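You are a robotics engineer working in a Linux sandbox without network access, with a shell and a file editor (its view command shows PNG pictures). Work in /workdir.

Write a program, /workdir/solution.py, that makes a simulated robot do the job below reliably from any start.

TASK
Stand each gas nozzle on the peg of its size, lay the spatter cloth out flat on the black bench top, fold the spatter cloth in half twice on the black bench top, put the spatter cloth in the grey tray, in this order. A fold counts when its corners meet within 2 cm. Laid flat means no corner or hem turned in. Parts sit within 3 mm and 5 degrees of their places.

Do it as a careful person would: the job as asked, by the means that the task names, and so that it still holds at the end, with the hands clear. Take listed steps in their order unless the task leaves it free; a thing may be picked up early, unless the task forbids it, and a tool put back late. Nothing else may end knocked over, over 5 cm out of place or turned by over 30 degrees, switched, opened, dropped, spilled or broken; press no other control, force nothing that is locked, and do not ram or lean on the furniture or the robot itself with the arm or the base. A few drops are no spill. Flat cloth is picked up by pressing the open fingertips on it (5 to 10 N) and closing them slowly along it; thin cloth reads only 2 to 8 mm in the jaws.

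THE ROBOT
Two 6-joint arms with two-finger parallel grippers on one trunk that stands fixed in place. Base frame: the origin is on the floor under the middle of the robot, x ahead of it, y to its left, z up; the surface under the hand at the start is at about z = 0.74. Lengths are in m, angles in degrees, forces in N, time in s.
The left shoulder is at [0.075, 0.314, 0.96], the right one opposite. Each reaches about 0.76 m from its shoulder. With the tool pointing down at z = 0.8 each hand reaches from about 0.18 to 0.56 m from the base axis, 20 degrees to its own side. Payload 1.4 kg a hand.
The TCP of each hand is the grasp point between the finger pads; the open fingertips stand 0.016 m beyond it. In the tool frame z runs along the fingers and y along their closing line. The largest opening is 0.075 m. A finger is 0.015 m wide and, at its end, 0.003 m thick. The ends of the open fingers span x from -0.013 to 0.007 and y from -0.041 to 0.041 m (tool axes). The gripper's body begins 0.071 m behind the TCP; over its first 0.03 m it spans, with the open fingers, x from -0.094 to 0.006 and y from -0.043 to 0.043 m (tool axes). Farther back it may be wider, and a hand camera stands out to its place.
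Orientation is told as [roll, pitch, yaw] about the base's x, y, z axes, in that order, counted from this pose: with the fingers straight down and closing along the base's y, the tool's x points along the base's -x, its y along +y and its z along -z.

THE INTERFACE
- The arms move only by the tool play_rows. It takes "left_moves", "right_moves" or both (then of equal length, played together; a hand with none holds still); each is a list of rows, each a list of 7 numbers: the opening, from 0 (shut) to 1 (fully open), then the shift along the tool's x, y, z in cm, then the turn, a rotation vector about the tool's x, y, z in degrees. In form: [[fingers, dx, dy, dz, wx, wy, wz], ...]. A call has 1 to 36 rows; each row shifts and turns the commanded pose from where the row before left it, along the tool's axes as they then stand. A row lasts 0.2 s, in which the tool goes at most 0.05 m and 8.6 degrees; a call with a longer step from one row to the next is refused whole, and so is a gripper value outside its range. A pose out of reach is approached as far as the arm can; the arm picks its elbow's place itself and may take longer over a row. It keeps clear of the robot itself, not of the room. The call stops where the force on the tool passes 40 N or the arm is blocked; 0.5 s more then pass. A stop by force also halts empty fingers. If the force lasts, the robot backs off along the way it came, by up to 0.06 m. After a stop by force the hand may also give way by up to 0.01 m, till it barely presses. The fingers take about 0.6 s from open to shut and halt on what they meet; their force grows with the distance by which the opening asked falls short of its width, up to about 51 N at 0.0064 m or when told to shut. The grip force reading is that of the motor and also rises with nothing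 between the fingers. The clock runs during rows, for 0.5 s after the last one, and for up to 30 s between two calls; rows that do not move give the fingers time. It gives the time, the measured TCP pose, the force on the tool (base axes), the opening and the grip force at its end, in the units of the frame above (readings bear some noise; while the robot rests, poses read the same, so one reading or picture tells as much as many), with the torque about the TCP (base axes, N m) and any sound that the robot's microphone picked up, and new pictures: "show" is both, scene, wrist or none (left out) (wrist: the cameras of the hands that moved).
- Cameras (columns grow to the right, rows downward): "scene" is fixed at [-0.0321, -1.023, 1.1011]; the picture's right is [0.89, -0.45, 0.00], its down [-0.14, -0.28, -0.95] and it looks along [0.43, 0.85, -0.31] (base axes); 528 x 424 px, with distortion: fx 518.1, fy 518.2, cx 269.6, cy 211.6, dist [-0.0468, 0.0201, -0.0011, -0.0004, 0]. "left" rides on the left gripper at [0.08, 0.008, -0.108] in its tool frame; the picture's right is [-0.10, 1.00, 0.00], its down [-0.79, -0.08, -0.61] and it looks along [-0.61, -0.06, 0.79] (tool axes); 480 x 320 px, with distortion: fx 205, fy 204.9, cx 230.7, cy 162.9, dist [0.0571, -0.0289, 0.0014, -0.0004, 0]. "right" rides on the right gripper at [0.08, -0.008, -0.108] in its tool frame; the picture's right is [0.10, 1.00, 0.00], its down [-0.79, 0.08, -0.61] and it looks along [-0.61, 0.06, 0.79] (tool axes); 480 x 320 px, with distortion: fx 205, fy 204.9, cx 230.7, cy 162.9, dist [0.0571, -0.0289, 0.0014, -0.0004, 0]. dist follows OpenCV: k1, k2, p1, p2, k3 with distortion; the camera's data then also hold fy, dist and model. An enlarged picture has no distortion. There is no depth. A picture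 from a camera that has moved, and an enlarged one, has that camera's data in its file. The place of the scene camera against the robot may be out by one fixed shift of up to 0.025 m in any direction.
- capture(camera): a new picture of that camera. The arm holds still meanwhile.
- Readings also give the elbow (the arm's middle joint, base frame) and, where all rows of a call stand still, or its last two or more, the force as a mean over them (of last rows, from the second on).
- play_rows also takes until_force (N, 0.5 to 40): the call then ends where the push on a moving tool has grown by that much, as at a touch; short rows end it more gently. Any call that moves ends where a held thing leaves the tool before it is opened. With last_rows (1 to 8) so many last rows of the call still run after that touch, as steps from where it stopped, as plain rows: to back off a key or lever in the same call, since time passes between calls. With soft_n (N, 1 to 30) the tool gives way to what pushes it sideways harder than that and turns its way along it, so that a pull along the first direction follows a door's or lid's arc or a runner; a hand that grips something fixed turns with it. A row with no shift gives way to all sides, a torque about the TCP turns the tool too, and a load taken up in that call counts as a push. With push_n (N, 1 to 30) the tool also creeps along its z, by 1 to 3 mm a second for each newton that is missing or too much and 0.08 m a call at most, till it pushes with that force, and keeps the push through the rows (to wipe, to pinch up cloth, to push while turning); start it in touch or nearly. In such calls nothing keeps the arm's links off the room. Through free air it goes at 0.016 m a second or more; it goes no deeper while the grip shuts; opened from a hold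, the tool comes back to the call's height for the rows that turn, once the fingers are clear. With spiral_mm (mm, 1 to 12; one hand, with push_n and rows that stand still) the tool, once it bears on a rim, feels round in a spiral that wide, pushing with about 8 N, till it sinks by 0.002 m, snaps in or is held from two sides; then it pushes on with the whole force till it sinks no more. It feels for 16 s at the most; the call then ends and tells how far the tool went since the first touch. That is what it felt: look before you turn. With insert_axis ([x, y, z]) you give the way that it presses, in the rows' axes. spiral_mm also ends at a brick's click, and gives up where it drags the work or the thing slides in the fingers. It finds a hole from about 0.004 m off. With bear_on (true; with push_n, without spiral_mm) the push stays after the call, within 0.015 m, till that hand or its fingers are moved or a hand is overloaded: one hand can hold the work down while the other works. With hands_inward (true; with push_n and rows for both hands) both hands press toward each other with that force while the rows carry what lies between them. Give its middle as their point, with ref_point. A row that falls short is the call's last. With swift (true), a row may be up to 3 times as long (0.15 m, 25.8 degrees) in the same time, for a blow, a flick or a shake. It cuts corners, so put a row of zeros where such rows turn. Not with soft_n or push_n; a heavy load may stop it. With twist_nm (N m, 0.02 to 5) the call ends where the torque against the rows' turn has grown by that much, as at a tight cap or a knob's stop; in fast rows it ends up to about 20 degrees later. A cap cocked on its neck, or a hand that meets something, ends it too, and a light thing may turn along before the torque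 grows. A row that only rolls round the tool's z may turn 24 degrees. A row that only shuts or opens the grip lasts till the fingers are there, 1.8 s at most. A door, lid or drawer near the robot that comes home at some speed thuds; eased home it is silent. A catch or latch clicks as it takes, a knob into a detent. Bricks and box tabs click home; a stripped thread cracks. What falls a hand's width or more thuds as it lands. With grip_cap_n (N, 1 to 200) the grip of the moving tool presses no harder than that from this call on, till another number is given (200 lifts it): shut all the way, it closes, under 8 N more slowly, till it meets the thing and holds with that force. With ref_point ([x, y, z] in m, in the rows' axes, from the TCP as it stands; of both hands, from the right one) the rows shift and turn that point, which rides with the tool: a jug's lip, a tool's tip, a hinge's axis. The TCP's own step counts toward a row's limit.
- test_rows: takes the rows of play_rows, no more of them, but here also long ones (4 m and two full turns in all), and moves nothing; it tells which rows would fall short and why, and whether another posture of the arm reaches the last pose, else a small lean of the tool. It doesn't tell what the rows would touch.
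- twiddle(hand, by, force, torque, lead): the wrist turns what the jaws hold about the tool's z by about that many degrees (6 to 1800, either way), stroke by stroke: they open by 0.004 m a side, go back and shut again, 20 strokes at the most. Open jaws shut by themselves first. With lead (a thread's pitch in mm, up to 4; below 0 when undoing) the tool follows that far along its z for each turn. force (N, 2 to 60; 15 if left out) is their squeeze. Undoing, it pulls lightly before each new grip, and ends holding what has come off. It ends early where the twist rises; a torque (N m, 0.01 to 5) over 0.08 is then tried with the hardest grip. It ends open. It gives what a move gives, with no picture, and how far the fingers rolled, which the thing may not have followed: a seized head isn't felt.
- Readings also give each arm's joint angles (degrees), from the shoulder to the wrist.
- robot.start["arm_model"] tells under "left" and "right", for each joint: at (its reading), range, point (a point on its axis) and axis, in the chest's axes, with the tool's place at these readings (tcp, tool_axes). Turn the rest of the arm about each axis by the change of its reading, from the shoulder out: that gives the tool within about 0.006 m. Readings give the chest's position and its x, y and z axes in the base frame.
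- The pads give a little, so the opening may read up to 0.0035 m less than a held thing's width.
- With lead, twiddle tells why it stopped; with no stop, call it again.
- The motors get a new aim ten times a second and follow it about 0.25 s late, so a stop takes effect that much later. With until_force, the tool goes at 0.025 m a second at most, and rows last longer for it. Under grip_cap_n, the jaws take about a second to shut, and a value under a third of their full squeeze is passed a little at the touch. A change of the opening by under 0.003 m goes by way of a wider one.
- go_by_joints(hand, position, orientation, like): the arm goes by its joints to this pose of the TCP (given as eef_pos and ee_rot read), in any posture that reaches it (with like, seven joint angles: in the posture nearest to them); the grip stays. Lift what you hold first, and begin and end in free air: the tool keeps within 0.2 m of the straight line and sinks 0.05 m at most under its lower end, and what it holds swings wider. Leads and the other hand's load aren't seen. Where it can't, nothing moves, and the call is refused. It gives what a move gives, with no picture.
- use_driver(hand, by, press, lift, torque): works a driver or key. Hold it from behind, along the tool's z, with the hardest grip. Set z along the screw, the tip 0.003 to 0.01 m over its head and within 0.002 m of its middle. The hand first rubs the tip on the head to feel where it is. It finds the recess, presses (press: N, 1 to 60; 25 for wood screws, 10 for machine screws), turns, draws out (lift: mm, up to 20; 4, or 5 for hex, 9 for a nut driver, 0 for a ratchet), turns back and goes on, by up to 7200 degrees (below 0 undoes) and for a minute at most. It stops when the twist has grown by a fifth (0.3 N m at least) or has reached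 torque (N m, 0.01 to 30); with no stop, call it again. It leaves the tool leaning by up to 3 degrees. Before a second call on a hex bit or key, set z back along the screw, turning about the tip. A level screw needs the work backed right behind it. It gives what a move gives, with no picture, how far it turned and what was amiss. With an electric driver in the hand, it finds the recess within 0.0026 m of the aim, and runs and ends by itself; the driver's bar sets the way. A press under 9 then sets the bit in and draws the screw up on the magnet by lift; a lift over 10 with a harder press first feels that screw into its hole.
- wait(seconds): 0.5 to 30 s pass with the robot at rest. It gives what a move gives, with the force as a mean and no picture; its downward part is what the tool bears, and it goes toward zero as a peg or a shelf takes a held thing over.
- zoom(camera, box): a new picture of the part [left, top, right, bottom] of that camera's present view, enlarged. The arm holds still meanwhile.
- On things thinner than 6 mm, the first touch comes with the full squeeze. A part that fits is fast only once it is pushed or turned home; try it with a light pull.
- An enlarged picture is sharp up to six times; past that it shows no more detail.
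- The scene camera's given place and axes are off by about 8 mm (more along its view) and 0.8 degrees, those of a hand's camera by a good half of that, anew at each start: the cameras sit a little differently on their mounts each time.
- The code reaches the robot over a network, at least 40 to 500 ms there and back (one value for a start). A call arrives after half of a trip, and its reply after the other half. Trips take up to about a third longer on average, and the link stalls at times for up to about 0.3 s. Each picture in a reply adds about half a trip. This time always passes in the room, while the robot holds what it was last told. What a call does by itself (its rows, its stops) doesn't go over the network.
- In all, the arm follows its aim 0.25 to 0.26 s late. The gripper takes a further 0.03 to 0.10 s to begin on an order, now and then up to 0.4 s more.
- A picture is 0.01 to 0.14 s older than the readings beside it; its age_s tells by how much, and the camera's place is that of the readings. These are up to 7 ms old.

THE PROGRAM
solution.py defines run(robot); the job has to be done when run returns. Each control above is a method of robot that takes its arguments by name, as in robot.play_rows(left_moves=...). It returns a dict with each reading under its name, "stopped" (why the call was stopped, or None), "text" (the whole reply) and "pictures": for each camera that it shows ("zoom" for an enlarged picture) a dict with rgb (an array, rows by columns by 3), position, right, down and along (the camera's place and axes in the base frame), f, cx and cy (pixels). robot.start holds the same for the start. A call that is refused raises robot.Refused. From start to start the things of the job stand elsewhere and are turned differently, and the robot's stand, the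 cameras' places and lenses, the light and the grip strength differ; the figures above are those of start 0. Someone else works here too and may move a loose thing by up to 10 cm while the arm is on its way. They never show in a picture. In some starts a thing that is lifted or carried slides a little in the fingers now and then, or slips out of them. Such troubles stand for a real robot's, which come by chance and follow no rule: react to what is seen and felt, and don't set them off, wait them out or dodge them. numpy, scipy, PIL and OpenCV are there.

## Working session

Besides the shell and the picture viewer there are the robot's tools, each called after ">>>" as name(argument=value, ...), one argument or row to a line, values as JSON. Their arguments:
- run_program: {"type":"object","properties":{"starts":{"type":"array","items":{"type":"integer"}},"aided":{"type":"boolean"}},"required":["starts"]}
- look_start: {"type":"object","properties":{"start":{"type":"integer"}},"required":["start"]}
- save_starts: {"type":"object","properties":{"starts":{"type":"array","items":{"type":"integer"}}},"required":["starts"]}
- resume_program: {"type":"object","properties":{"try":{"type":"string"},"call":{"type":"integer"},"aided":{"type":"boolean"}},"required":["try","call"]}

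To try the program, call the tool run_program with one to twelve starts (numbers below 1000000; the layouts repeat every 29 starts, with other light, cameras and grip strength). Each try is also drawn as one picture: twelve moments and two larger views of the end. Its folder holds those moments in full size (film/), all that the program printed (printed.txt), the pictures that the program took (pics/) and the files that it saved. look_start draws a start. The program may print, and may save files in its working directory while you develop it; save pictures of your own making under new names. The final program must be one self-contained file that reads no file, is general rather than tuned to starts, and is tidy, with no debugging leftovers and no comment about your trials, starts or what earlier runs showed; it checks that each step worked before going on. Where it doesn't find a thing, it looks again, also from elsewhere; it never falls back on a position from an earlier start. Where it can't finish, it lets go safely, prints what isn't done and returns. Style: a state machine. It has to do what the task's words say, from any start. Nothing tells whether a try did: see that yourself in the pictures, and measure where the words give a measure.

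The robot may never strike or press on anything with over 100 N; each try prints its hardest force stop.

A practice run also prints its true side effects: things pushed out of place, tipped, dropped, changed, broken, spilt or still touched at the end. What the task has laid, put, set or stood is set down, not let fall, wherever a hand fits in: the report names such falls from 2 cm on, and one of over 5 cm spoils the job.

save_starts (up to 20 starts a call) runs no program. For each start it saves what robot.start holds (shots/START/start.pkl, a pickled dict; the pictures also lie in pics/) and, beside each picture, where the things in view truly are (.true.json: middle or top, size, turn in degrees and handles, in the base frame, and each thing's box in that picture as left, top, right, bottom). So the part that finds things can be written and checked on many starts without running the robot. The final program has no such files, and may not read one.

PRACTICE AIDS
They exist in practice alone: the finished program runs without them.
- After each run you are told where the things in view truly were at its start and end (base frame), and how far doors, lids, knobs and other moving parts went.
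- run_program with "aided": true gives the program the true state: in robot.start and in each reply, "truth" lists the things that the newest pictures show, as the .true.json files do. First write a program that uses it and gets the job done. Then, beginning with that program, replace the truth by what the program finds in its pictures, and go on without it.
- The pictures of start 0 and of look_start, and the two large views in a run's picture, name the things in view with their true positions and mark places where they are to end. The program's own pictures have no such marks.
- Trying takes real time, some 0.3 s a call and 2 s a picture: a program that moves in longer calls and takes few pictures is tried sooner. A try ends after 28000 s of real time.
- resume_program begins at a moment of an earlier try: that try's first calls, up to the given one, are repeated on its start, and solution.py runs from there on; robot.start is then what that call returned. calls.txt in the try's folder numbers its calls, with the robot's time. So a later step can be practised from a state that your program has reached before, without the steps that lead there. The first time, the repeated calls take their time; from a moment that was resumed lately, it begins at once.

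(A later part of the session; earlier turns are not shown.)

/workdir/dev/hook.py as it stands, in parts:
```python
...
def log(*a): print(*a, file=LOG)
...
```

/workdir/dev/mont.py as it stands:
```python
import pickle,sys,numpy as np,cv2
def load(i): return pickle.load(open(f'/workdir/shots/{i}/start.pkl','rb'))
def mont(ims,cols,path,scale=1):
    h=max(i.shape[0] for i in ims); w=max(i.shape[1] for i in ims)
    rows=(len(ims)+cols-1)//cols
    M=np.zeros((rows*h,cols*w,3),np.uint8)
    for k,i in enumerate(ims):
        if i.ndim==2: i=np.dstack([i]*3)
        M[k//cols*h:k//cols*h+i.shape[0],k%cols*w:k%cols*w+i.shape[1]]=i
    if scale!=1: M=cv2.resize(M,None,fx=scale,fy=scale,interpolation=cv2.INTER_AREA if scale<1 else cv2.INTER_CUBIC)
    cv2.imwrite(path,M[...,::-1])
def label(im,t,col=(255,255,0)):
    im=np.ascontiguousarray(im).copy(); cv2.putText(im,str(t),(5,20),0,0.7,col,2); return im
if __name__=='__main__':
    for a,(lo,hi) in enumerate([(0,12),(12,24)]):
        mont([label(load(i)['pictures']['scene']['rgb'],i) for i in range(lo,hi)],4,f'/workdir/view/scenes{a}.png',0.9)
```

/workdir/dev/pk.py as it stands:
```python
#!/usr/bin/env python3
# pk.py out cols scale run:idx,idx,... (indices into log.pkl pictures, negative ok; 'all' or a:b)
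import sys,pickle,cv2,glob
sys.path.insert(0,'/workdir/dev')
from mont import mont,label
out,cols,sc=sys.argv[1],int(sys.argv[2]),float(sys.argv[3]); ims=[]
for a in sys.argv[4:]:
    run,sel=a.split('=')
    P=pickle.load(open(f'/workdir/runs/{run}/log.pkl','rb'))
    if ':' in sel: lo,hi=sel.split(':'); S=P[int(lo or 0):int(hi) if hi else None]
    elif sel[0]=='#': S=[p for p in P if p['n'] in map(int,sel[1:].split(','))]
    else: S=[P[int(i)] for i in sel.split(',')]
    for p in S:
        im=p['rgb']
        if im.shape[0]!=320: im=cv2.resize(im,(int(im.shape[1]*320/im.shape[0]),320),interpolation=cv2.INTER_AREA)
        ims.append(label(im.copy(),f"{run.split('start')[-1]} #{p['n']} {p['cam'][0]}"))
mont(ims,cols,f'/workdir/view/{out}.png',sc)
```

>>> run_program(
  starts=[0,1,2,3,5,6,10,13,14,17,21,26],
  aided=true,
)

```text
start 0: the program ran to its end; ended at 803 s after 436 calls; force stops 0; side effects: none; picture: runs/082_start0/film.png
truly, at the start (base frame, m): ten millimetre gas nozzle middle [0.366, 0.531, 0.756], turned -15.0 degrees; thirteen millimetre gas nozzle middle [0.625, 0.392, 0.758], turned -105.0 degrees; sixteen millimetre gas nozzle middle [0.457, 0.342, 0.759], turned 96.0 degrees; nineteen millimetre gas nozzle middle [0.601, 0.487, 0.761], turned 48.0 degrees; twenty-two millimetre gas nozzle middle [0.561, 0.374, 0.762], turned -52.0 degrees; twenty-five millimetre gas nozzle middle [0.343, 0.399, 0.763], turned 165.0 degrees; spatter cloth middle [0.518, -0.065, 0.745], its own corners [[0.482, -0.095, 0.744], [0.379, -0.282, 0.741], [0.405, -0.151, 0.742], [0.694, 0.148, 0.765]], 52% lying open; black bench top top [0.6, -0.03, 0.74], turned -90.0 degrees; grey tray top [0.452, -0.446, 0.744], turned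 -95.0 degrees; wide bush middle [0.445, 0.79, 0.757], turned -90.0 degrees; grey tray middle [0.452, -0.446, 0.757], turned -95.0 degrees; corner boss middle [0.5, 0.79, 0.757], turned -90.0 degrees; wide bush middle [0.445, 0.84, 0.757], turned -90.0 degrees
truly, at the end (base frame, m): ten millimetre gas nozzle middle [0.366, 0.531, 0.756], turned -15.0 degrees; sixteen millimetre gas nozzle middle [0.457, 0.342, 0.759], turned 96.0 degrees; nineteen millimetre gas nozzle middle [0.601, 0.487, 0.761], turned 48.0 degrees; twenty-two millimetre gas nozzle middle [0.561, 0.374, 0.762], turned -52.0 degrees; twenty-five millimetre gas nozzle middle [0.343, 0.399, 0.763], turned 165.0 degrees; spatter cloth middle [0.438, -0.446, 0.748], its own corners [[0.355, -0.347, 0.753], [0.36, -0.34, 0.745], [0.353, -0.335, 0.747], [0.36, -0.333, 0.747]], 28% lying open; black bench top top [0.6, -0.03, 0.74], turned -90.0 degrees; grey tray top [0.452, -0.446, 0.744], turned -95.0 degrees; grey tray middle [0.452, -0.446, 0.757], turned -95.0 degrees; wide bush middle [0.445, 0.79, 0.757], turned -90.0 degrees
#48 s L[-58,-7,-1,-95] s[411,356,441,278]b5 2.7 2.4
#84 n L[-15,-1,-29,-81] s[432,361,388,306]b74 3.0/2.4
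#127 f L[-18,-31,-62,-100] s[415,315,359,315]b29 0.0/2.2 3.0
#155 n L[-1,1,-29,-35] s[443,354,422,313]b18 1.9/2.4
#183 f L[-7,-39,-16,-80] s[437,316,434,282]b10 3.2/1.9
#218 n L[0,3,-16,-2] s[444,362,437,360]b11 2.4/2.4
#247 f1 [-3,15][-5,4] s[178,440,177,456]b6 turn_l 2.4/2.7
#290 f2 y-20 M13 [-4,-6,6][9,-3,3][4,5,3] 2.7/7.3
#324 q M14 [14,1,4][11,2,3][5,6,3] s[186,164,172,214]b46 wipe
#358 q M15 [13,0,5][14,3,4][7,7,3] s[191,163,176,210]b49 wipe
#407 q M17 [11,0,7][16,5,4][9,8,3] s[166,212,172,206]b39 put_in
#435 tray M16 [-7,4,13][7,1,7][4,7,7] out98 done5 11.6
real 1585

start 1: the program ran to its end; ended at 682 s after 378 calls; force stops 0; side effects: none; picture: runs/082_start1/film.png
truly, at the start (base frame, m): ten millimetre gas nozzle middle [0.388, 0.447, 0.756], turned -37.0 degrees; thirteen millimetre gas nozzle middle [0.467, 0.362, 0.758], turned -84.0 degrees; sixteen millimetre gas nozzle middle [0.412, 0.398, 0.759], turned -49.0 degrees; nineteen millimetre gas nozzle middle [0.491, 0.42, 0.761], turned -2.0 degrees; twenty-two millimetre gas nozzle middle [0.573, 0.395, 0.762], turned 152.0 degrees; twenty-five millimetre gas nozzle middle [0.499, 0.472, 0.763], turned 113.0 degrees; spatter cloth middle [0.43, 0.041, 0.745], its own corners [[0.397, 0.009, 0.744], [0.306, -0.185, 0.741], [0.324, -0.053, 0.742], [0.591, 0.266, 0.765]], 51% lying open; black bench top top [0.55, 0.02, 0.74], turned -90.0 degrees; grey tray top [0.436, -0.385, 0.744], turned -109.0 degrees
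truly, at the end (base frame, m): ten millimetre gas nozzle middle [0.388, 0.447, 0.756], turned -37.0 degrees; thirteen millimetre gas nozzle middle [0.467, 0.362, 0.758], turned -84.0 degrees; sixteen millimetre gas nozzle middle [0.412, 0.398, 0.759], turned -49.0 degrees; nineteen millimetre gas nozzle middle [0.491, 0.42, 0.761], turned -2.0 degrees; twenty-two millimetre gas nozzle middle [0.573, 0.395, 0.762], turned 152.0 degrees; twenty-five millimetre gas nozzle middle [0.499, 0.472, 0.763], turned 113.0 degrees; spatter cloth middle [0.425, -0.401, 0.748], its own corners [[0.374, -0.286, 0.757], [0.385, -0.28, 0.745], [0.385, -0.269, 0.747], [0.385, -0.267, 0.757]], 28% lying open; black bench top top [0.55, 0.02, 0.74], turned -90.0 degrees; grey tray top [0.436, -0.385, 0.744], turned -109.0 degrees; grey tray middle [0.436, -0.385, 0.757], turned -109.0 degrees; wide bush middle [0.395, 0.84, 0.757], turned -90.0 degrees
#42 s L[-18,-4,1,-2] s[421,350,448,350]b19 2.5 2.2
#84 n L[-14,-4,1,5] s[421,351,449,356]b6 2.2/2.2
#119 n L[-17,-4,1,5] s[416,357,449,359]b13 2.2/2.5
#163 f L[-6,-34,-1,-22] s[434,324,442,333]b20 0.0/2.2 1.4
#193 n L[-15,-3,-1,2] s[421,358,448,359]b12 2.2/2.2
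#228 n L[-7,4,1,-11] s[433,359,443,353]b7 2.2/2.2
#251 f1 [-10,10][-6,8] s[183,442,178,445]b15 turn_l 2.2/2.2
#299 f2 y-10 M31 [-3,-8,28][2,6,23][9,7,3] 2.9/4.7
#349 q M19 [6,5,16][12,9,13][10,5,3] s[195,212,182,219]b10 put_in
#377 tray M23 [-10,8,17][12,5,17][10,4,7] out100 done5 11.5
real 1281

start 2: the program ran to its end; ended at 342 s after 187 calls; force stops 0; side effects: none; picture: runs/082_start2/film.png
truly, at the start (base frame, m): ten millimetre gas nozzle middle [0.421, 0.461, 0.756], turned -51.0 degrees; thirteen millimetre gas nozzle middle [0.381, 0.414, 0.758], turned 133.0 degrees; sixteen millimetre gas nozzle middle [0.37, 0.327, 0.759], turned -24.0 degrees; nineteen millimetre gas nozzle middle [0.494, 0.387, 0.761], turned 112.0 degrees; twenty-two millimetre gas nozzle middle [0.334, 0.464, 0.762], turned -111.0 degrees; twenty-five millimetre gas nozzle middle [0.301, 0.36, 0.763], turned 32.0 degrees; spatter cloth middle [0.414, -0.014, 0.745], its own corners [[0.381, -0.046, 0.744], [0.294, -0.241, 0.741], [0.309, -0.109, 0.742], [0.571, 0.214, 0.765]], 52% lying open; black bench top top [0.55, -0.03, 0.74], turned -90.0 degrees; grey tray top [0.408, -0.443, 0.744], turned -104.0 degrees; wide bush middle [0.395, 0.79, 0.757], turned -90.0 degrees; corner boss middle [0.45, 0.79, 0.757], turned -90.0 degrees; wide bush middle [0.395, 0.84, 0.757], turned -90.0 degrees; slotted top plate middle [0.32, 0.885, 0.766], turned -90.0 degrees; corner boss middle [0.5, 0.79, 0.757], turned -90.0 degrees
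truly, at the end (base frame, m): ten millimetre gas nozzle middle [0.421, 0.461, 0.756], turned -51.0 degrees; thirteen millimetre gas nozzle middle [0.381, 0.414, 0.758], turned 133.0 degrees; sixteen millimetre gas nozzle middle [0.37, 0.327, 0.759], turned -24.0 degrees; nineteen millimetre gas nozzle middle [0.494, 0.387, 0.761], turned 112.0 degrees; twenty-two millimetre gas nozzle middle [0.334, 0.464, 0.762], turned -111.0 degrees; twenty-five millimetre gas nozzle middle [0.301, 0.36, 0.763], turned 32.0 degrees; spatter cloth middle [0.409, -0.041, 0.747], its own corners [[0.277, -0.042, 0.741], [0.609, 0.029, 0.741], [0.614, 0.036, 0.742], [0.208, 0.07, 0.741]], 49% lying open; black bench top top [0.55, -0.03, 0.74], turned -90.0 degrees; grey tray top [0.408, -0.443, 0.744], turned -104.0 degrees; grey tray middle [0.408, -0.443, 0.757], turned -104.0 degrees; wide bush middle [0.395, 0.79, 0.757], turned -90.0 degrees; corner boss middle [0.45, 0.79, 0.757], turned -90.0 degrees
#40 s L[-20,-5,-1,-2] s[421,347,447,348]b5 1.9 2.5
#76 n L[-1,2,-3,4] s[440,364,442,354]b7 2.2/2.2
#100 f1 [-8,9][-6,7] s[179,441,176,446]b10 turn_l 2.9/2.9
#122 f1 [-9,-4][-12,-3] s[180,469,109,401]b98 unfold
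unfold: the right hand does not reach the cloth
#132 s L[-14,-338,-11,-340] s[181,465,39,475]b100
spread_out: the right hand does not reach the cloth
#141 s L[-14,-338,-11,-340] s[182,469,38,475]b98
#186 s L[-100,-341,-33,-218] s[167,389,181,411]b26 1.8/0.0 1.5
Not done: lay the cloth flat; fold the cloth once; fold the cloth twice; put the cloth in the tray
real 777

start 3: the program ran to its end; ended at 254 s after 151 calls; force stops 0; side effects: none; picture: runs/082_start3/film.png
truly, at the start (base frame, m): ten millimetre gas nozzle middle [0.576, 0.411, 0.756], turned 22.0 degrees; thirteen millimetre gas nozzle middle [0.347, 0.555, 0.758], turned 43.0 degrees; sixteen millimetre gas nozzle middle [0.516, 0.437, 0.759], turned 3.0 degrees; nineteen millimetre gas nozzle middle [0.486, 0.507, 0.761], turned 97.0 degrees; twenty-two millimetre gas nozzle middle [0.401, 0.509, 0.762], turned -118.0 degrees; twenty-five millimetre gas nozzle middle [0.506, 0.582, 0.763], turned 49.0 degrees; spatter cloth middle [0.509, 0.082, 0.745], its own corners [[0.477, 0.049, 0.744], [0.394, -0.148, 0.741], [0.406, -0.016, 0.742], [0.662, 0.312, 0.765]], 51% lying open; black bench top top [0.6, 0.07, 0.74], turned -90.0 degrees; grey tray top [0.519, -0.32, 0.744], turned -85.0 degrees
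truly, at the end (base frame, m): ten millimetre gas nozzle middle [0.576, 0.411, 0.756], turned 22.0 degrees; sixteen millimetre gas nozzle middle [0.516, 0.437, 0.759], turned 3.0 degrees; nineteen millimetre gas nozzle middle [0.486, 0.507, 0.761], turned 97.0 degrees; twenty-two millimetre gas nozzle middle [0.401, 0.509, 0.762], turned -118.0 degrees; twenty-five millimetre gas nozzle middle [0.506, 0.582, 0.763], turned 49.0 degrees; spatter cloth middle [0.535, -0.004, 0.742], its own corners [[0.343, 0.131, 0.741], [0.76, -0.007, 0.741], [0.77, 0.028, 0.741], [0.342, 0.135, 0.742]], 54% lying open; black bench top top [0.6, 0.07, 0.74], turned -90.0 degrees; grey tray top [0.519, -0.32, 0.744], turned -85.0 degrees; grey tray middle [0.519, -0.32, 0.757], turned -85.0 degrees
#43 s L[-30,-3,-1,1] s[414,340,444,350]b5 1.3 2.4
#72 n L[0,2,-3,5] s[438,355,442,354]b6 2.2/2.2
#100 f1 [-4,-2][-36,2] s[180,436,167,446]b3 turn_l 2.2/2.4
#122 f1 [1,-4][-10,-35] s[186,438,101,448]b98 unfold
unfold: the right hand does not reach the cloth
#132 s L[-1,-314,1,-346] s[186,442,100,455]b92
spread_out: the left hand does not reach the cloth
#141 s L[-1,-314,1,-346] s[187,444,99,454]b95
spread_out: the left hand does not reach the cloth
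#150 s L[-1,-314,1,-346] s[185,443,96,457]b97
Not done: lay the cloth flat; fold the cloth once; fold the cloth twice; put the cloth in the tray
real 649

start 5: the program ran to its end; ended at 241 s after 155 calls; force stops 0; side effects: none; picture: runs/082_start5/film.png
truly, at the start (base frame, m): ten millimetre gas nozzle middle [0.416, 0.41, 0.756], turned 133.0 degrees; thirteen millimetre gas nozzle middle [0.365, 0.492, 0.758], turned -154.0 degrees; sixteen millimetre gas nozzle middle [0.306, 0.417, 0.759], turned -116.0 degrees; nineteen millimetre gas nozzle middle [0.567, 0.499, 0.761], turned -131.0 degrees; twenty-two millimetre gas nozzle middle [0.473, 0.343, 0.762], turned -62.0 degrees; twenty-five millimetre gas nozzle middle [0.604, 0.345, 0.763], turned -87.0 degrees; spatter cloth middle [0.462, -0.047, 0.745], its own corners [[0.424, -0.073, 0.744], [0.306, -0.252, 0.741], [0.343, -0.124, 0.742], [0.654, 0.153, 0.765]], 52% lying open; black bench top top [0.6, -0.03, 0.74], turned -90.0 degrees; grey tray top [0.469, -0.455, 0.744], turned -95.0 degrees; wide bush middle [0.445, 0.79, 0.757], turned -90.0 degrees; corner boss middle [0.5, 0.79, 0.757], turned -90.0 degrees
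truly, at the end (base frame, m): ten millimetre gas nozzle middle [0.416, 0.41, 0.756], turned 133.0 degrees; thirteen millimetre gas nozzle middle [0.365, 0.492, 0.758], turned -154.0 degrees; sixteen millimetre gas nozzle middle [0.306, 0.417, 0.759], turned -116.0 degrees; nineteen millimetre gas nozzle middle [0.567, 0.499, 0.761], turned -131.0 degrees; twenty-two millimetre gas nozzle middle [0.473, 0.343, 0.762], turned -62.0 degrees; twenty-five millimetre gas nozzle middle [0.604, 0.345, 0.763], turned -87.0 degrees; spatter cloth middle [0.532, -0.016, 0.742], its own corners [[0.332, 0.116, 0.741], [0.758, 0.007, 0.741], [0.767, 0.008, 0.743], [0.342, 0.12, 0.741]], 53% lying open; black bench top top [0.6, -0.03, 0.74], turned -90.0 degrees; grey tray top [0.469, -0.455, 0.744], turned -95.0 degrees; grey tray middle [0.469, -0.455, 0.757], turned -95.0 degrees; wide bush middle [0.445, 0.79, 0.757], turned -90.0 degrees
#50 s L[-17,-8,-3,-2] s[425,349,446,353]b5 2.3 2.7
#81 n L[-2,0,-5,3] s[437,355,441,355]b7 2.3/2.3
#103 f1 [-7,9][-4,8] s[173,441,177,454]b7 turn_l 2.7/2.7
#126 f1 [-10,-4][-9,-1] s[184,373,190,457]b75 unfold
unfold: the right hand does not reach the cloth
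#136 s L[0,-341,0,-339] s[181,428,138,455]b48
spread_out: the right hand does not reach the cloth
#145 s L[0,-341,0,-339] s[180,423,135,452]b51
spread_out: the right hand does not reach the cloth
#154 s L[0,-341,0,-339] s[185,428,139,450]b48
Not done: lay the cloth flat; fold the cloth once; fold the cloth twice; put the cloth in the tray
real 582

start 6: the program ran to its end; ended at 533 s after 345 calls; force stops 0; side effects: none; picture: runs/082_start6/film.png
truly, at the start (base frame, m): ten millimetre gas nozzle middle [0.524, 0.439, 0.756], turned 126.0 degrees; thirteen millimetre gas nozzle middle [0.65, 0.454, 0.758], turned 172.0 degrees; sixteen millimetre gas nozzle middle [0.439, 0.428, 0.759], turned -138.0 degrees; nineteen millimetre gas nozzle middle [0.31, 0.47, 0.761], turned 123.0 degrees; twenty-two millimetre gas nozzle middle [0.426, 0.492, 0.762], turned -53.0 degrees; twenty-five millimetre gas nozzle middle [0.329, 0.597, 0.763], turned 134.0 degrees; spatter cloth middle [0.445, 0.08, 0.745], its own corners [[0.406, 0.056, 0.744], [0.279, -0.116, 0.741], [0.322, 0.01, 0.742], [0.648, 0.268, 0.765]], 51% lying open; black bench top top [0.6, 0.07, 0.74], turned -90.0 degrees; grey tray top [0.451, -0.37, 0.744], turned -90.0 degrees; grey tray middle [0.451, -0.37, 0.757], turned -90.0 degrees
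truly, at the end (base frame, m): ten millimetre gas nozzle middle [0.524, 0.439, 0.756], turned 126.0 degrees; thirteen millimetre gas nozzle middle [0.65, 0.454, 0.758], turned 172.0 degrees; sixteen millimetre gas nozzle middle [0.439, 0.428, 0.759], turned -138.0 degrees; nineteen millimetre gas nozzle middle [0.31, 0.47, 0.761], turned 123.0 degrees; twenty-two millimetre gas nozzle middle [0.426, 0.492, 0.762], turned -53.0 degrees; twenty-five millimetre gas nozzle middle [0.329, 0.597, 0.763], turned 134.0 degrees; spatter cloth middle [0.421, 0.025, 0.745], its own corners [[0.538, 0.08, 0.747], [0.529, 0.099, 0.741], [0.54, 0.105, 0.742], [0.537, 0.1, 0.746]], 27% lying open; black bench top top [0.6, 0.07, 0.74], turned -90.0 degrees; grey tray top [0.451, -0.37, 0.744], turned -90.0 degrees; grey tray middle [0.451, -0.37, 0.757], turned -90.0 degrees
#49 s L[-22,-45,-1,-10] s[390,338,439,338]b12 2.0 2.3
#81 n L[-4,-12,-2,-19] s[420,342,434,329]b9 2.3/2.3
#113 n L[-2,-9,-1,-11] s[424,347,437,341]b4 2.3/2.3
#142 f L[-4,-58,-4,-58] s[433,294,433,297]b16 2.3/2.3
#172 n L[0,2,-4,2] s[443,348,435,352]b7 2.3/2.3
#196 f1 [-7,10][-7,7] s[175,438,171,450]b11 turn_l 2.6/2.6
#244 f2 y-2 M38 [-24,-13,11][-1,1,13][7,7,4] 3.0/6.3
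#278 q M18 [5,-11,7][7,1,6][9,6,3] s[195,213,127,215]b53 wipe
#311 q M21 [6,-14,7][8,1,6][9,6,2] s[198,222,119,213]b62 wipe
#344 q M26 [12,-18,7][8,2,6][10,8,2] s[197,153,183,214]b62 wipe
Not done: fold the cloth twice; put the cloth in the tray
real 1133

start 10: the program ran to its end; ended at 544 s after 293 calls; force stops 0; side effects: none; picture: runs/082_start10/film.png
truly, at the start (base frame, m): ten millimetre gas nozzle middle [0.449, 0.48, 0.756], turned 47.0 degrees; thirteen millimetre gas nozzle middle [0.584, 0.433, 0.758], turned 77.0 degrees; sixteen millimetre gas nozzle middle [0.323, 0.357, 0.759], turned -120.0 degrees; nineteen millimetre gas nozzle middle [0.382, 0.352, 0.761], turned 14.0 degrees; twenty-two millimetre gas nozzle middle [0.637, 0.454, 0.762], turned 86.0 degrees; twenty-five millimetre gas nozzle middle [0.469, 0.361, 0.763], turned 137.0 degrees; spatter cloth middle [0.44, -0.046, 0.745], its own corners [[0.4, -0.069, 0.744], [0.267, -0.236, 0.741], [0.315, -0.112, 0.742], [0.649, 0.135, 0.765]], 52% lying open; black bench top top [0.6, -0.03, 0.74], turned -90.0 degrees; grey tray top [0.508, -0.455, 0.744], turned -92.0 degrees
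truly, at the end (base frame, m): ten millimetre gas nozzle middle [0.449, 0.48, 0.756], turned 47.0 degrees; thirteen millimetre gas nozzle middle [0.584, 0.433, 0.758], turned 77.0 degrees; sixteen millimetre gas nozzle middle [0.323, 0.357, 0.759], turned -120.0 degrees; nineteen millimetre gas nozzle middle [0.382, 0.352, 0.761], turned 14.0 degrees; twenty-two millimetre gas nozzle middle [0.637, 0.454, 0.762], turned 86.0 degrees; twenty-five millimetre gas nozzle middle [0.469, 0.361, 0.763], turned 137.0 degrees; spatter cloth middle [0.527, -0.002, 0.742], its own corners [[0.337, 0.129, 0.741], [0.749, 0.003, 0.741], [0.759, 0.035, 0.741], [0.336, 0.135, 0.741]], 55% lying open; black bench top top [0.6, -0.03, 0.74], turned -90.0 degrees; grey tray top [0.508, -0.455, 0.744], turned -92.0 degrees; grey tray middle [0.508, -0.455, 0.757], turned -92.0 degrees; wide bush middle [0.445, 0.79, 0.757], turned -90.0 degrees
#52 s L[-17,-6,-3,0] s[418,355,446,349]b4 1.6 2.3
#88 n L[-1,1,-3,4] s[439,362,444,353]b3 2.3/2.3
fold_first: the cloth is not held at its middle
#116 s L[-8,-100,-4,-102] s[417,257,438,243]b7 2.3/2.3
#153 n L[0,1,-5,2] s[437,362,444,348]b4 2.3/2.3
#183 f L[-2,-32,-1,-13] s[444,327,442,349]b19 2.0/2.0
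#219 n L[0,3,-4,4] s[439,359,447,358]b8 2.3/2.3
#242 f1 [-6,-2][-33,2] s[180,434,188,448]b8 turn_l 2.3/2.3
#265 f1 [1,-6][-10,-32] s[185,363,196,434]b79 unfold
unfold: the right hand does not reach the cloth
#274 s L[-9,-316,-5,-344] s[185,361,198,437]b83
spread_out: the right hand does not reach the cloth
#283 s L[-9,-316,-5,-344] s[184,363,202,441]b80
spread_out: the right hand does not reach the cloth
#292 s L[-9,-316,-5,-344] s[185,368,189,436]b74
Not done: lay the cloth flat; fold the cloth once; fold the cloth twice; put the cloth in the tray
real 1027

start 13: the program ran to its end; ended at 394 s after 241 calls; force stops 0; side effects: none; picture: runs/082_start13/film.png
truly, at the start (base frame, m): ten millimetre gas nozzle middle [0.314, 0.54, 0.756], turned 133.0 degrees; thirteen millimetre gas nozzle middle [0.326, 0.598, 0.758], turned 101.0 degrees; sixteen millimetre gas nozzle middle [0.33, 0.645, 0.759], turned 124.0 degrees; nineteen millimetre gas nozzle middle [0.566, 0.495, 0.761], turned 91.0 degrees; twenty-two millimetre gas nozzle middle [0.439, 0.523, 0.762], turned 78.0 degrees; twenty-five millimetre gas nozzle middle [0.404, 0.636, 0.763], turned 177.0 degrees; spatter cloth middle [0.496, 0.102, 0.745], its own corners [[0.457, 0.078, 0.744], [0.33, -0.095, 0.741], [0.372, 0.031, 0.742], [0.706, 0.284, 0.76]], 52% lying open; black bench top top [0.6, 0.12, 0.74], turned -90.0 degrees; grey tray top [0.465, -0.275, 0.744], turned -101.0 degrees; grey tray middle [0.465, -0.275, 0.757], turned -101.0 degrees
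truly, at the end (base frame, m): ten millimetre gas nozzle middle [0.314, 0.54, 0.756], turned 133.0 degrees; thirteen millimetre gas nozzle middle [0.326, 0.598, 0.758], turned 101.0 degrees; nineteen millimetre gas nozzle middle [0.566, 0.495, 0.761], turned 91.0 degrees; twenty-two millimetre gas nozzle middle [0.439, 0.523, 0.762], turned 78.0 degrees; twenty-five millimetre gas nozzle middle [0.404, 0.636, 0.763], turned 177.0 degrees; spatter cloth middle [0.453, 0.11, 0.741], its own corners [[0.273, 0.336, 0.741], [0.277, -0.104, 0.744], [0.627, -0.102, 0.741], [0.622, 0.302, 0.743]], 100% lying open; black bench top top [0.6, 0.12, 0.74], turned -90.0 degrees; grey tray top [0.465, -0.275, 0.744], turned -101.0 degrees; grey tray middle [0.465, -0.275, 0.757], turned -101.0 degrees
#47 s L[-69,-21,-26,-129] s[378,335,440,277]b48 2.3 2.7
#80 n L[-17,-51,-21,-13] s[405,322,444,327]b6 3.9/3.0
#113 n L[-5,-24,-35,-5] s[429,327,434,316]b9 2.3/2.4
#143 f L[-9,-37,-56,-71] s[417,320,394,291]b71 2.4/2.5
#176 n L[1,-5,-37,-5] s[433,350,414,361]b18 2.3/2.4
#208 f L[-1,-42,-46,-43] s[430,305,395,320]b26 1.6/2.1
#240 n L[0,0,-36,1] s[431,353,416,372]b19 2.4/2.3
Not done: lay the cloth flat; fold the cloth once; fold the cloth twice; put the cloth in the tray
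real 938

start 14: the program ran to its end; ended at 172 s after 90 calls; force stops 0; side effects: none; picture: runs/082_start14/film.png
truly, at the start (base frame, m): ten millimetre gas nozzle middle [0.405, 0.496, 0.756], turned 58.0 degrees; thirteen millimetre gas nozzle middle [0.295, 0.395, 0.758], turned -3.0 degrees; sixteen millimetre gas nozzle middle [0.34, 0.44, 0.759], turned -85.0 degrees; nineteen millimetre gas nozzle middle [0.488, 0.425, 0.761], turned 105.0 degrees; twenty-two millimetre gas nozzle middle [0.538, 0.446, 0.762], turned 90.0 degrees; twenty-five millimetre gas nozzle middle [0.411, 0.404, 0.763], turned 34.0 degrees; spatter cloth middle [0.346, 0.026, 0.745], its own corners [[0.308, 0.0, 0.744], [0.187, -0.177, 0.741], [0.226, -0.05, 0.742], [0.541, 0.222, 0.765]], 52% lying open; black bench top top [0.5, 0.02, 0.74], turned -90.0 degrees; grey tray top [0.422, -0.388, 0.744], turned -93.0 degrees; wide bush middle [0.345, 0.84, 0.757], turned -90.0 degrees; corner boss middle [0.4, 0.84, 0.757], turned -90.0 degrees; wide bush middle [0.345, 0.89, 0.757], turned -90.0 degrees
truly, at the end (base frame, m): ten millimetre gas nozzle middle [0.405, 0.496, 0.756], turned 58.0 degrees; thirteen millimetre gas nozzle middle [0.295, 0.395, 0.758], turned -3.0 degrees; sixteen millimetre gas nozzle middle [0.34, 0.44, 0.759], turned -85.0 degrees; nineteen millimetre gas nozzle middle [0.488, 0.425, 0.761], turned 105.0 degrees; twenty-two millimetre gas nozzle middle [0.538, 0.446, 0.762], turned 90.0 degrees; twenty-five millimetre gas nozzle middle [0.411, 0.404, 0.763], turned 34.0 degrees; spatter cloth middle [0.302, 0.047, 0.745], its own corners [[0.293, 0.184, 0.741], [0.212, -0.199, 0.741], [0.518, -0.092, 0.742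], [0.295, 0.24, 0.749]], 74% lying open; black bench top top [0.5, 0.02, 0.74], turned -90.0 degrees; grey tray top [0.422, -0.388, 0.744], turned -93.0 degrees; grey tray middle [0.422, -0.388, 0.757], turned -93.0 degrees; wide bush middle [0.345, 0.84, 0.757], turned -90.0 degrees; corner boss middle [0.4, 0.84, 0.757], turned -90.0 degrees
spread_out: a corner of the cloth is not where it was
#40 s L[-152,-215,-40,-47] s[412,165,461,177]b133 2.0
#70 s L[-49,-26,-40,-294] s[326,391,348,263]b106 2.2/2.3
spread_out: a corner of the cloth is not where it was
#89 s L[-49,-26,-40,-294] s[313,394,352,265]b106
Not done: lay the cloth flat; fold the cloth once; fold the cloth twice; put the cloth in the tray
real 414

start 17: the program ran to its end; ended at 583 s after 335 calls; force stops 0; side effects: none; picture: runs/082_start17/film.png
truly, at the start (base frame, m): ten millimetre gas nozzle middle [0.581, 0.482, 0.756], turned 22.0 degrees; thirteen millimetre gas nozzle middle [0.456, 0.399, 0.758], turned -76.0 degrees; sixteen millimetre gas nozzle middle [0.408, 0.298, 0.759], turned 171.0 degrees; nineteen millimetre gas nozzle middle [0.53, 0.393, 0.761], turned 13.0 degrees; twenty-two millimetre gas nozzle middle [0.595, 0.36, 0.762], turned 129.0 degrees; twenty-five millimetre gas nozzle middle [0.286, 0.37, 0.763], turned 22.0 degrees; spatter cloth middle [0.406, -0.053, 0.745], its own corners [[0.367, -0.079, 0.744], [0.246, -0.255, 0.741], [0.285, -0.128, 0.742], [0.602, 0.142, 0.765]], 52% lying open; black bench top top [0.55, -0.08, 0.74], turned -90.0 degrees; grey tray top [0.437, -0.46, 0.744], turned -85.0 degrees; wide bush middle [0.395, 0.74, 0.757], turned -90.0 degrees; corner boss middle [0.45, 0.74, 0.757], turned -90.0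 degrees; wide bush middle [0.395, 0.79, 0.757], turned -90.0 degrees; slotted top plate middle [0.32, 0.835, 0.766], turned -90.0 degrees; corner boss middle [0.5, 0.74, 0.757], turned -90.0 degrees; corner boss middle [0.45, 0.79, 0.757], turned -90.0 degrees; grey tray middle [0.437, -0.46, 0.757], turned -85.0 degrees
truly, at the end (base frame, m): ten millimetre gas nozzle middle [0.581, 0.482, 0.756], turned 22.0 degrees; thirteen millimetre gas nozzle middle [0.456, 0.399, 0.758], turned -76.0 degrees; sixteen millimetre gas nozzle middle [0.408, 0.298, 0.759], turned 171.0 degrees; nineteen millimetre gas nozzle middle [0.53, 0.393, 0.761], turned 13.0 degrees; twenty-two millimetre gas nozzle middle [0.595, 0.36, 0.762], turned 129.0 degrees; spatter cloth middle [0.362, -0.086, 0.741], its own corners [[0.228, 0.16, 0.742], [0.2, -0.239, 0.735], [0.504, -0.317, 0.741], [0.554, 0.111, 0.741]], 95% lying open; black bench top top [0.55, -0.08, 0.74], turned -90.0 degrees; grey tray top [0.437, -0.46, 0.744], turned -85.0 degrees; grey tray middle [0.437, -0.46, 0.757], turned -85.0 degrees; wide bush middle [0.395, 0.74, 0.757], turned -90.0 degrees; corner boss middle [0.45, 0.74, 0.757], turned -90.0 degrees; corner boss middle [0.5, 0.74, 0.757], turned -90.0 degrees; corner boss middle [0.45, 0.79, 0.757], turned -90.0 degrees
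#42 s L[-28,-37,-1,0] s[378,344,449,350]b8 1.9 2.3
#82 n L[-37,-66,-6,0] s[412,341,443,351]b15 2.3/1.3
#142 n L[-34,-64,-6,-1] s[412,349,442,352]b15 2.3/0.0 2.7
#175 f L[-37,-93,-5,-52] s[417,288,449,302]b17 2.1/2.0
#205 n L[-34,-39,-5,2] s[449,315,445,357]b13 2.8/1.6
#240 f L[-35,-99,-3,-23] s[449,242,442,326]b13 2.2/1.6
#291 n L[-39,-56,-3,3] s[443,295,443,354]b72 2.8/0.0 1.8
#331 n L[-40,-36,-9,-20] s[433,333,465,333]b21 2.3/2.4
Not done: lay the cloth flat; fold the cloth once; fold the cloth twice; put the cloth in the tray
real 1187

start 21: the program ran to its end; ended at 306 s after 168 calls; force stops 0; side effects: none; picture: runs/082_start21/film.png
truly, at the start (base frame, m): ten millimetre gas nozzle middle [0.378, 0.471, 0.756], turned 170.0 degrees; thirteen millimetre gas nozzle middle [0.285, 0.463, 0.758], turned 46.0 degrees; sixteen millimetre gas nozzle middle [0.468, 0.596, 0.759], turned -119.0 degrees; nineteen millimetre gas nozzle middle [0.408, 0.623, 0.761], turned 20.0 degrees; twenty-two millimetre gas nozzle middle [0.387, 0.542, 0.762], turned 0.0 degrees; twenty-five millimetre gas nozzle middle [0.571, 0.507, 0.763], turned -29.0 degrees; spatter cloth middle [0.515, 0.141, 0.745], its own corners [[0.477, 0.116, 0.744], [0.351, -0.058, 0.741], [0.393, 0.073, 0.742], [0.729, 0.32, 0.752]], 52% lying open; black bench top top [0.6, 0.12, 0.74], turned -90.0 degrees; grey tray top [0.555, -0.311, 0.744], turned -92.0 degrees
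truly, at the end (base frame, m): ten millimetre gas nozzle middle [0.378, 0.471, 0.756], turned 170.0 degrees; thirteen millimetre gas nozzle middle [0.285, 0.463, 0.758], turned 46.0 degrees; sixteen millimetre gas nozzle middle [0.468, 0.596, 0.759], turned -119.0 degrees; nineteen millimetre gas nozzle middle [0.408, 0.623, 0.761], turned 20.0 degrees; twenty-two millimetre gas nozzle middle [0.387, 0.542, 0.762], turned 0.0 degrees; twenty-five millimetre gas nozzle middle [0.571, 0.507, 0.763], turned -29.0 degrees; spatter cloth middle [0.359, 0.167, 0.753], its own corners [[0.388, 0.224, 0.79], [0.267, 0.045, 0.741], [0.289, 0.137, 0.742], [0.3, 0.276, 0.741]], 34% lying open; black bench top top [0.6, 0.12, 0.74], turned -90.0 degrees; grey tray top [0.555, -0.311, 0.744], turned -92.0 degrees; grey tray middle [0.555, -0.311, 0.757], turned -92.0 degrees
spread_out: a corner of the cloth is not where it was
#87 s L[-278,-203,-192,-126] s[251,159,236,278]b119 0.0 4.9 4.0 3.0
#129 s L[-311,-291,-166,-149] s[225,185,313,181]b82 0.6/2.3 3.2
spread_out: a corner of the cloth is not where it was
#167 s L[-224,-255,-301,-248] s[228,169,258,155]b73 1.9
Not done: lay the cloth flat; fold the cloth once; fold the cloth twice; put the cloth in the tray
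real 809

start 26: the program ran to its end; ended at 609 s after 335 calls; force stops 0; side effects: none; picture: runs/082_start26/film.png
truly, at the start (base frame, m): ten millimetre gas nozzle middle [0.401, 0.4, 0.756], turned -73.0 degrees; thirteen millimetre gas nozzle middle [0.32, 0.406, 0.758], turned 57.0 degrees; sixteen millimetre gas nozzle middle [0.377, 0.469, 0.759], turned 83.0 degrees; nineteen millimetre gas nozzle middle [0.273, 0.432, 0.761], turned -87.0 degrees; twenty-two millimetre gas nozzle middle [0.229, 0.371, 0.762], turned 40.0 degrees; twenty-five millimetre gas nozzle middle [0.28, 0.31, 0.763], turned -149.0 degrees; spatter cloth middle [0.391, -0.102, 0.745], its own corners [[0.352, -0.128, 0.744], [0.232, -0.305, 0.741], [0.271, -0.177, 0.742], [0.587, 0.092, 0.765]], 51% lying open; black bench top top [0.5, -0.08, 0.74], turned -90.0 degrees; grey tray top [0.376, -0.462, 0.744], turned -82.0 degrees; nozzle leaflet middle [0.695, 0.247, 0.873], turned -91.0 degrees
truly, at the end (base frame, m): thirteen millimetre gas nozzle middle [0.32, 0.406, 0.758], turned 57.0 degrees; sixteen millimetre gas nozzle middle [0.377, 0.469, 0.759], turned 83.0 degrees; nineteen millimetre gas nozzle middle [0.273, 0.432, 0.761], turned -87.0 degrees; twenty-two millimetre gas nozzle middle [0.229, 0.371, 0.762], turned 40.0 degrees; twenty-five millimetre gas nozzle middle [0.28, 0.31, 0.763], turned -149.0 degrees; spatter cloth middle [0.369, -0.081, 0.744], its own corners [[0.202, 0.147, 0.741], [0.224, -0.282, 0.741], [0.503, -0.3, 0.741], [0.519, 0.081, 0.741]], 86% lying open; grey tray top [0.376, -0.462, 0.744], turned -82.0 degrees; grey tray middle [0.376, -0.462, 0.757], turned -82.0 degrees; wide bush middle [0.345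, 0.74, 0.757], turned -90.0 degrees; corner boss middle [0.4, 0.74, 0.757], turned -90.0 degrees; corner boss middle [0.45, 0.74, 0.757], turned -90.0 degrees; corner boss middle [0.45, 0.79, 0.757], turned -90.0 degrees
spread_out: the fingers get no hold on the cloth
#88 s L[-144,-218,-68,-61] s[375,171,458,244]b110 2.5 0.0 0.0 0.0
#117 s L[-37,-31,-81,-261] s[341,342,370,224]b98 2.5/2.7
#159 n L[-22,-25,-88,-264] s[357,347,361,217]b92 2.3/2.3
#198 f L[-33,-66,-86,-216] s[401,282,386,223]b17 2.1/0.0 2.5
#237 n L[-15,-23,-81,-52] s[308,364,378,344]b8 3.2/2.5
#289 f L[-17,-91,-76,-131] s[402,272,385,253]b66 2.9/0.0 0.0 1.9
#330 n L[-10,-70,-59,-26] s[398,308,390,385]b73 2.9/3.4
Not done: lay the cloth flat; fold the cloth once; fold the cloth twice; put the cloth in the tray
real 1270
```

```bash
cd /workdir; python dev/pk.py a 4 0.9 '082_start2=#121' '082_start3=#99,121' '082_start5=#125' '082_start10=#241,264' '082_start6=#277,343' '082_start0=#323,406' '082_start1=#348' '082_start17=#41'
```

```text
(no output)
```

View /workdir/view/a.png

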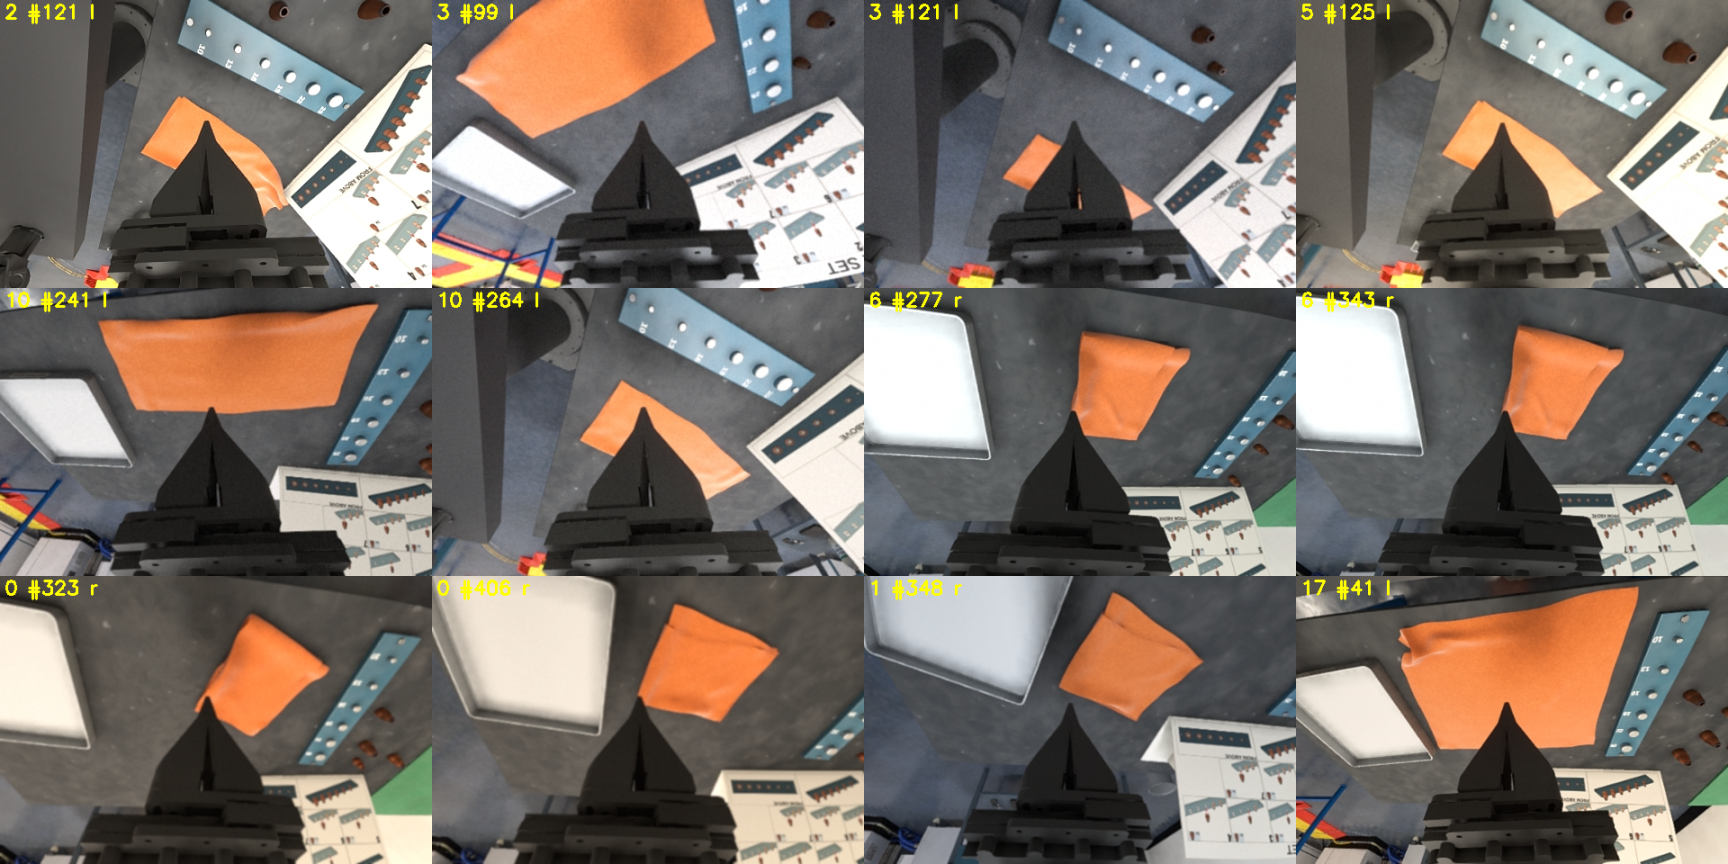

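```bash
cd /workdir; python - <<'E'
import pickle
for s,hi in ((14,42),(21,60),(26,70),(17,145),(1,120),(0,50),(13,50)):
    P=pickle.load(open(f'/workdir/runs/082_start{s}/log.pkl','rb'))
    print(s,' '.join(f"{p['n']}{p['cam'][0]}{'z' if p['box'] else ''}" for p in P if 5<p['n']<hi and p['cam']!='scene'))
E
```

```text
14 8l 12lz 19r 21r 25rz 27rz 29rz 35l 37l 39l
21 8l 12lz 22lz 30r 32r 37lz 39lz 46r 48r 53lz
26 8l 12lz 14lz 16lz 23r 25r 28rz 45rz 62rz
17 7l 11lz 18r 20r 23rz 41l 45lz 46rz 66lz 67rz 78l 81l 84lz 85rz 102rz 123lz 124rz 137l 139l 141l
1 8l 12lz 19r 21r 24rz 41l 44lz 45rz 67lz 68rz 79l 81l 83l 86lz 87rz 106lz 107rz 118l
0 7l 11lz 14lz 16lz 23r 25r 28rz 45l 47l
13 8l 10l 14lz 22r 24r 27rz 44l 46l 49lz
```

```bash
cd /workdir; python dev/pk.py a 4 0.9 '082_start14=#8,25,27,29' '082_start21=#8,12,22,32' '082_start26=#8,12,28,62' '082_start17=#23,46,67,85' '082_start0=#11,16,47' '082_start13=#46'
```

```text
(no output)
```

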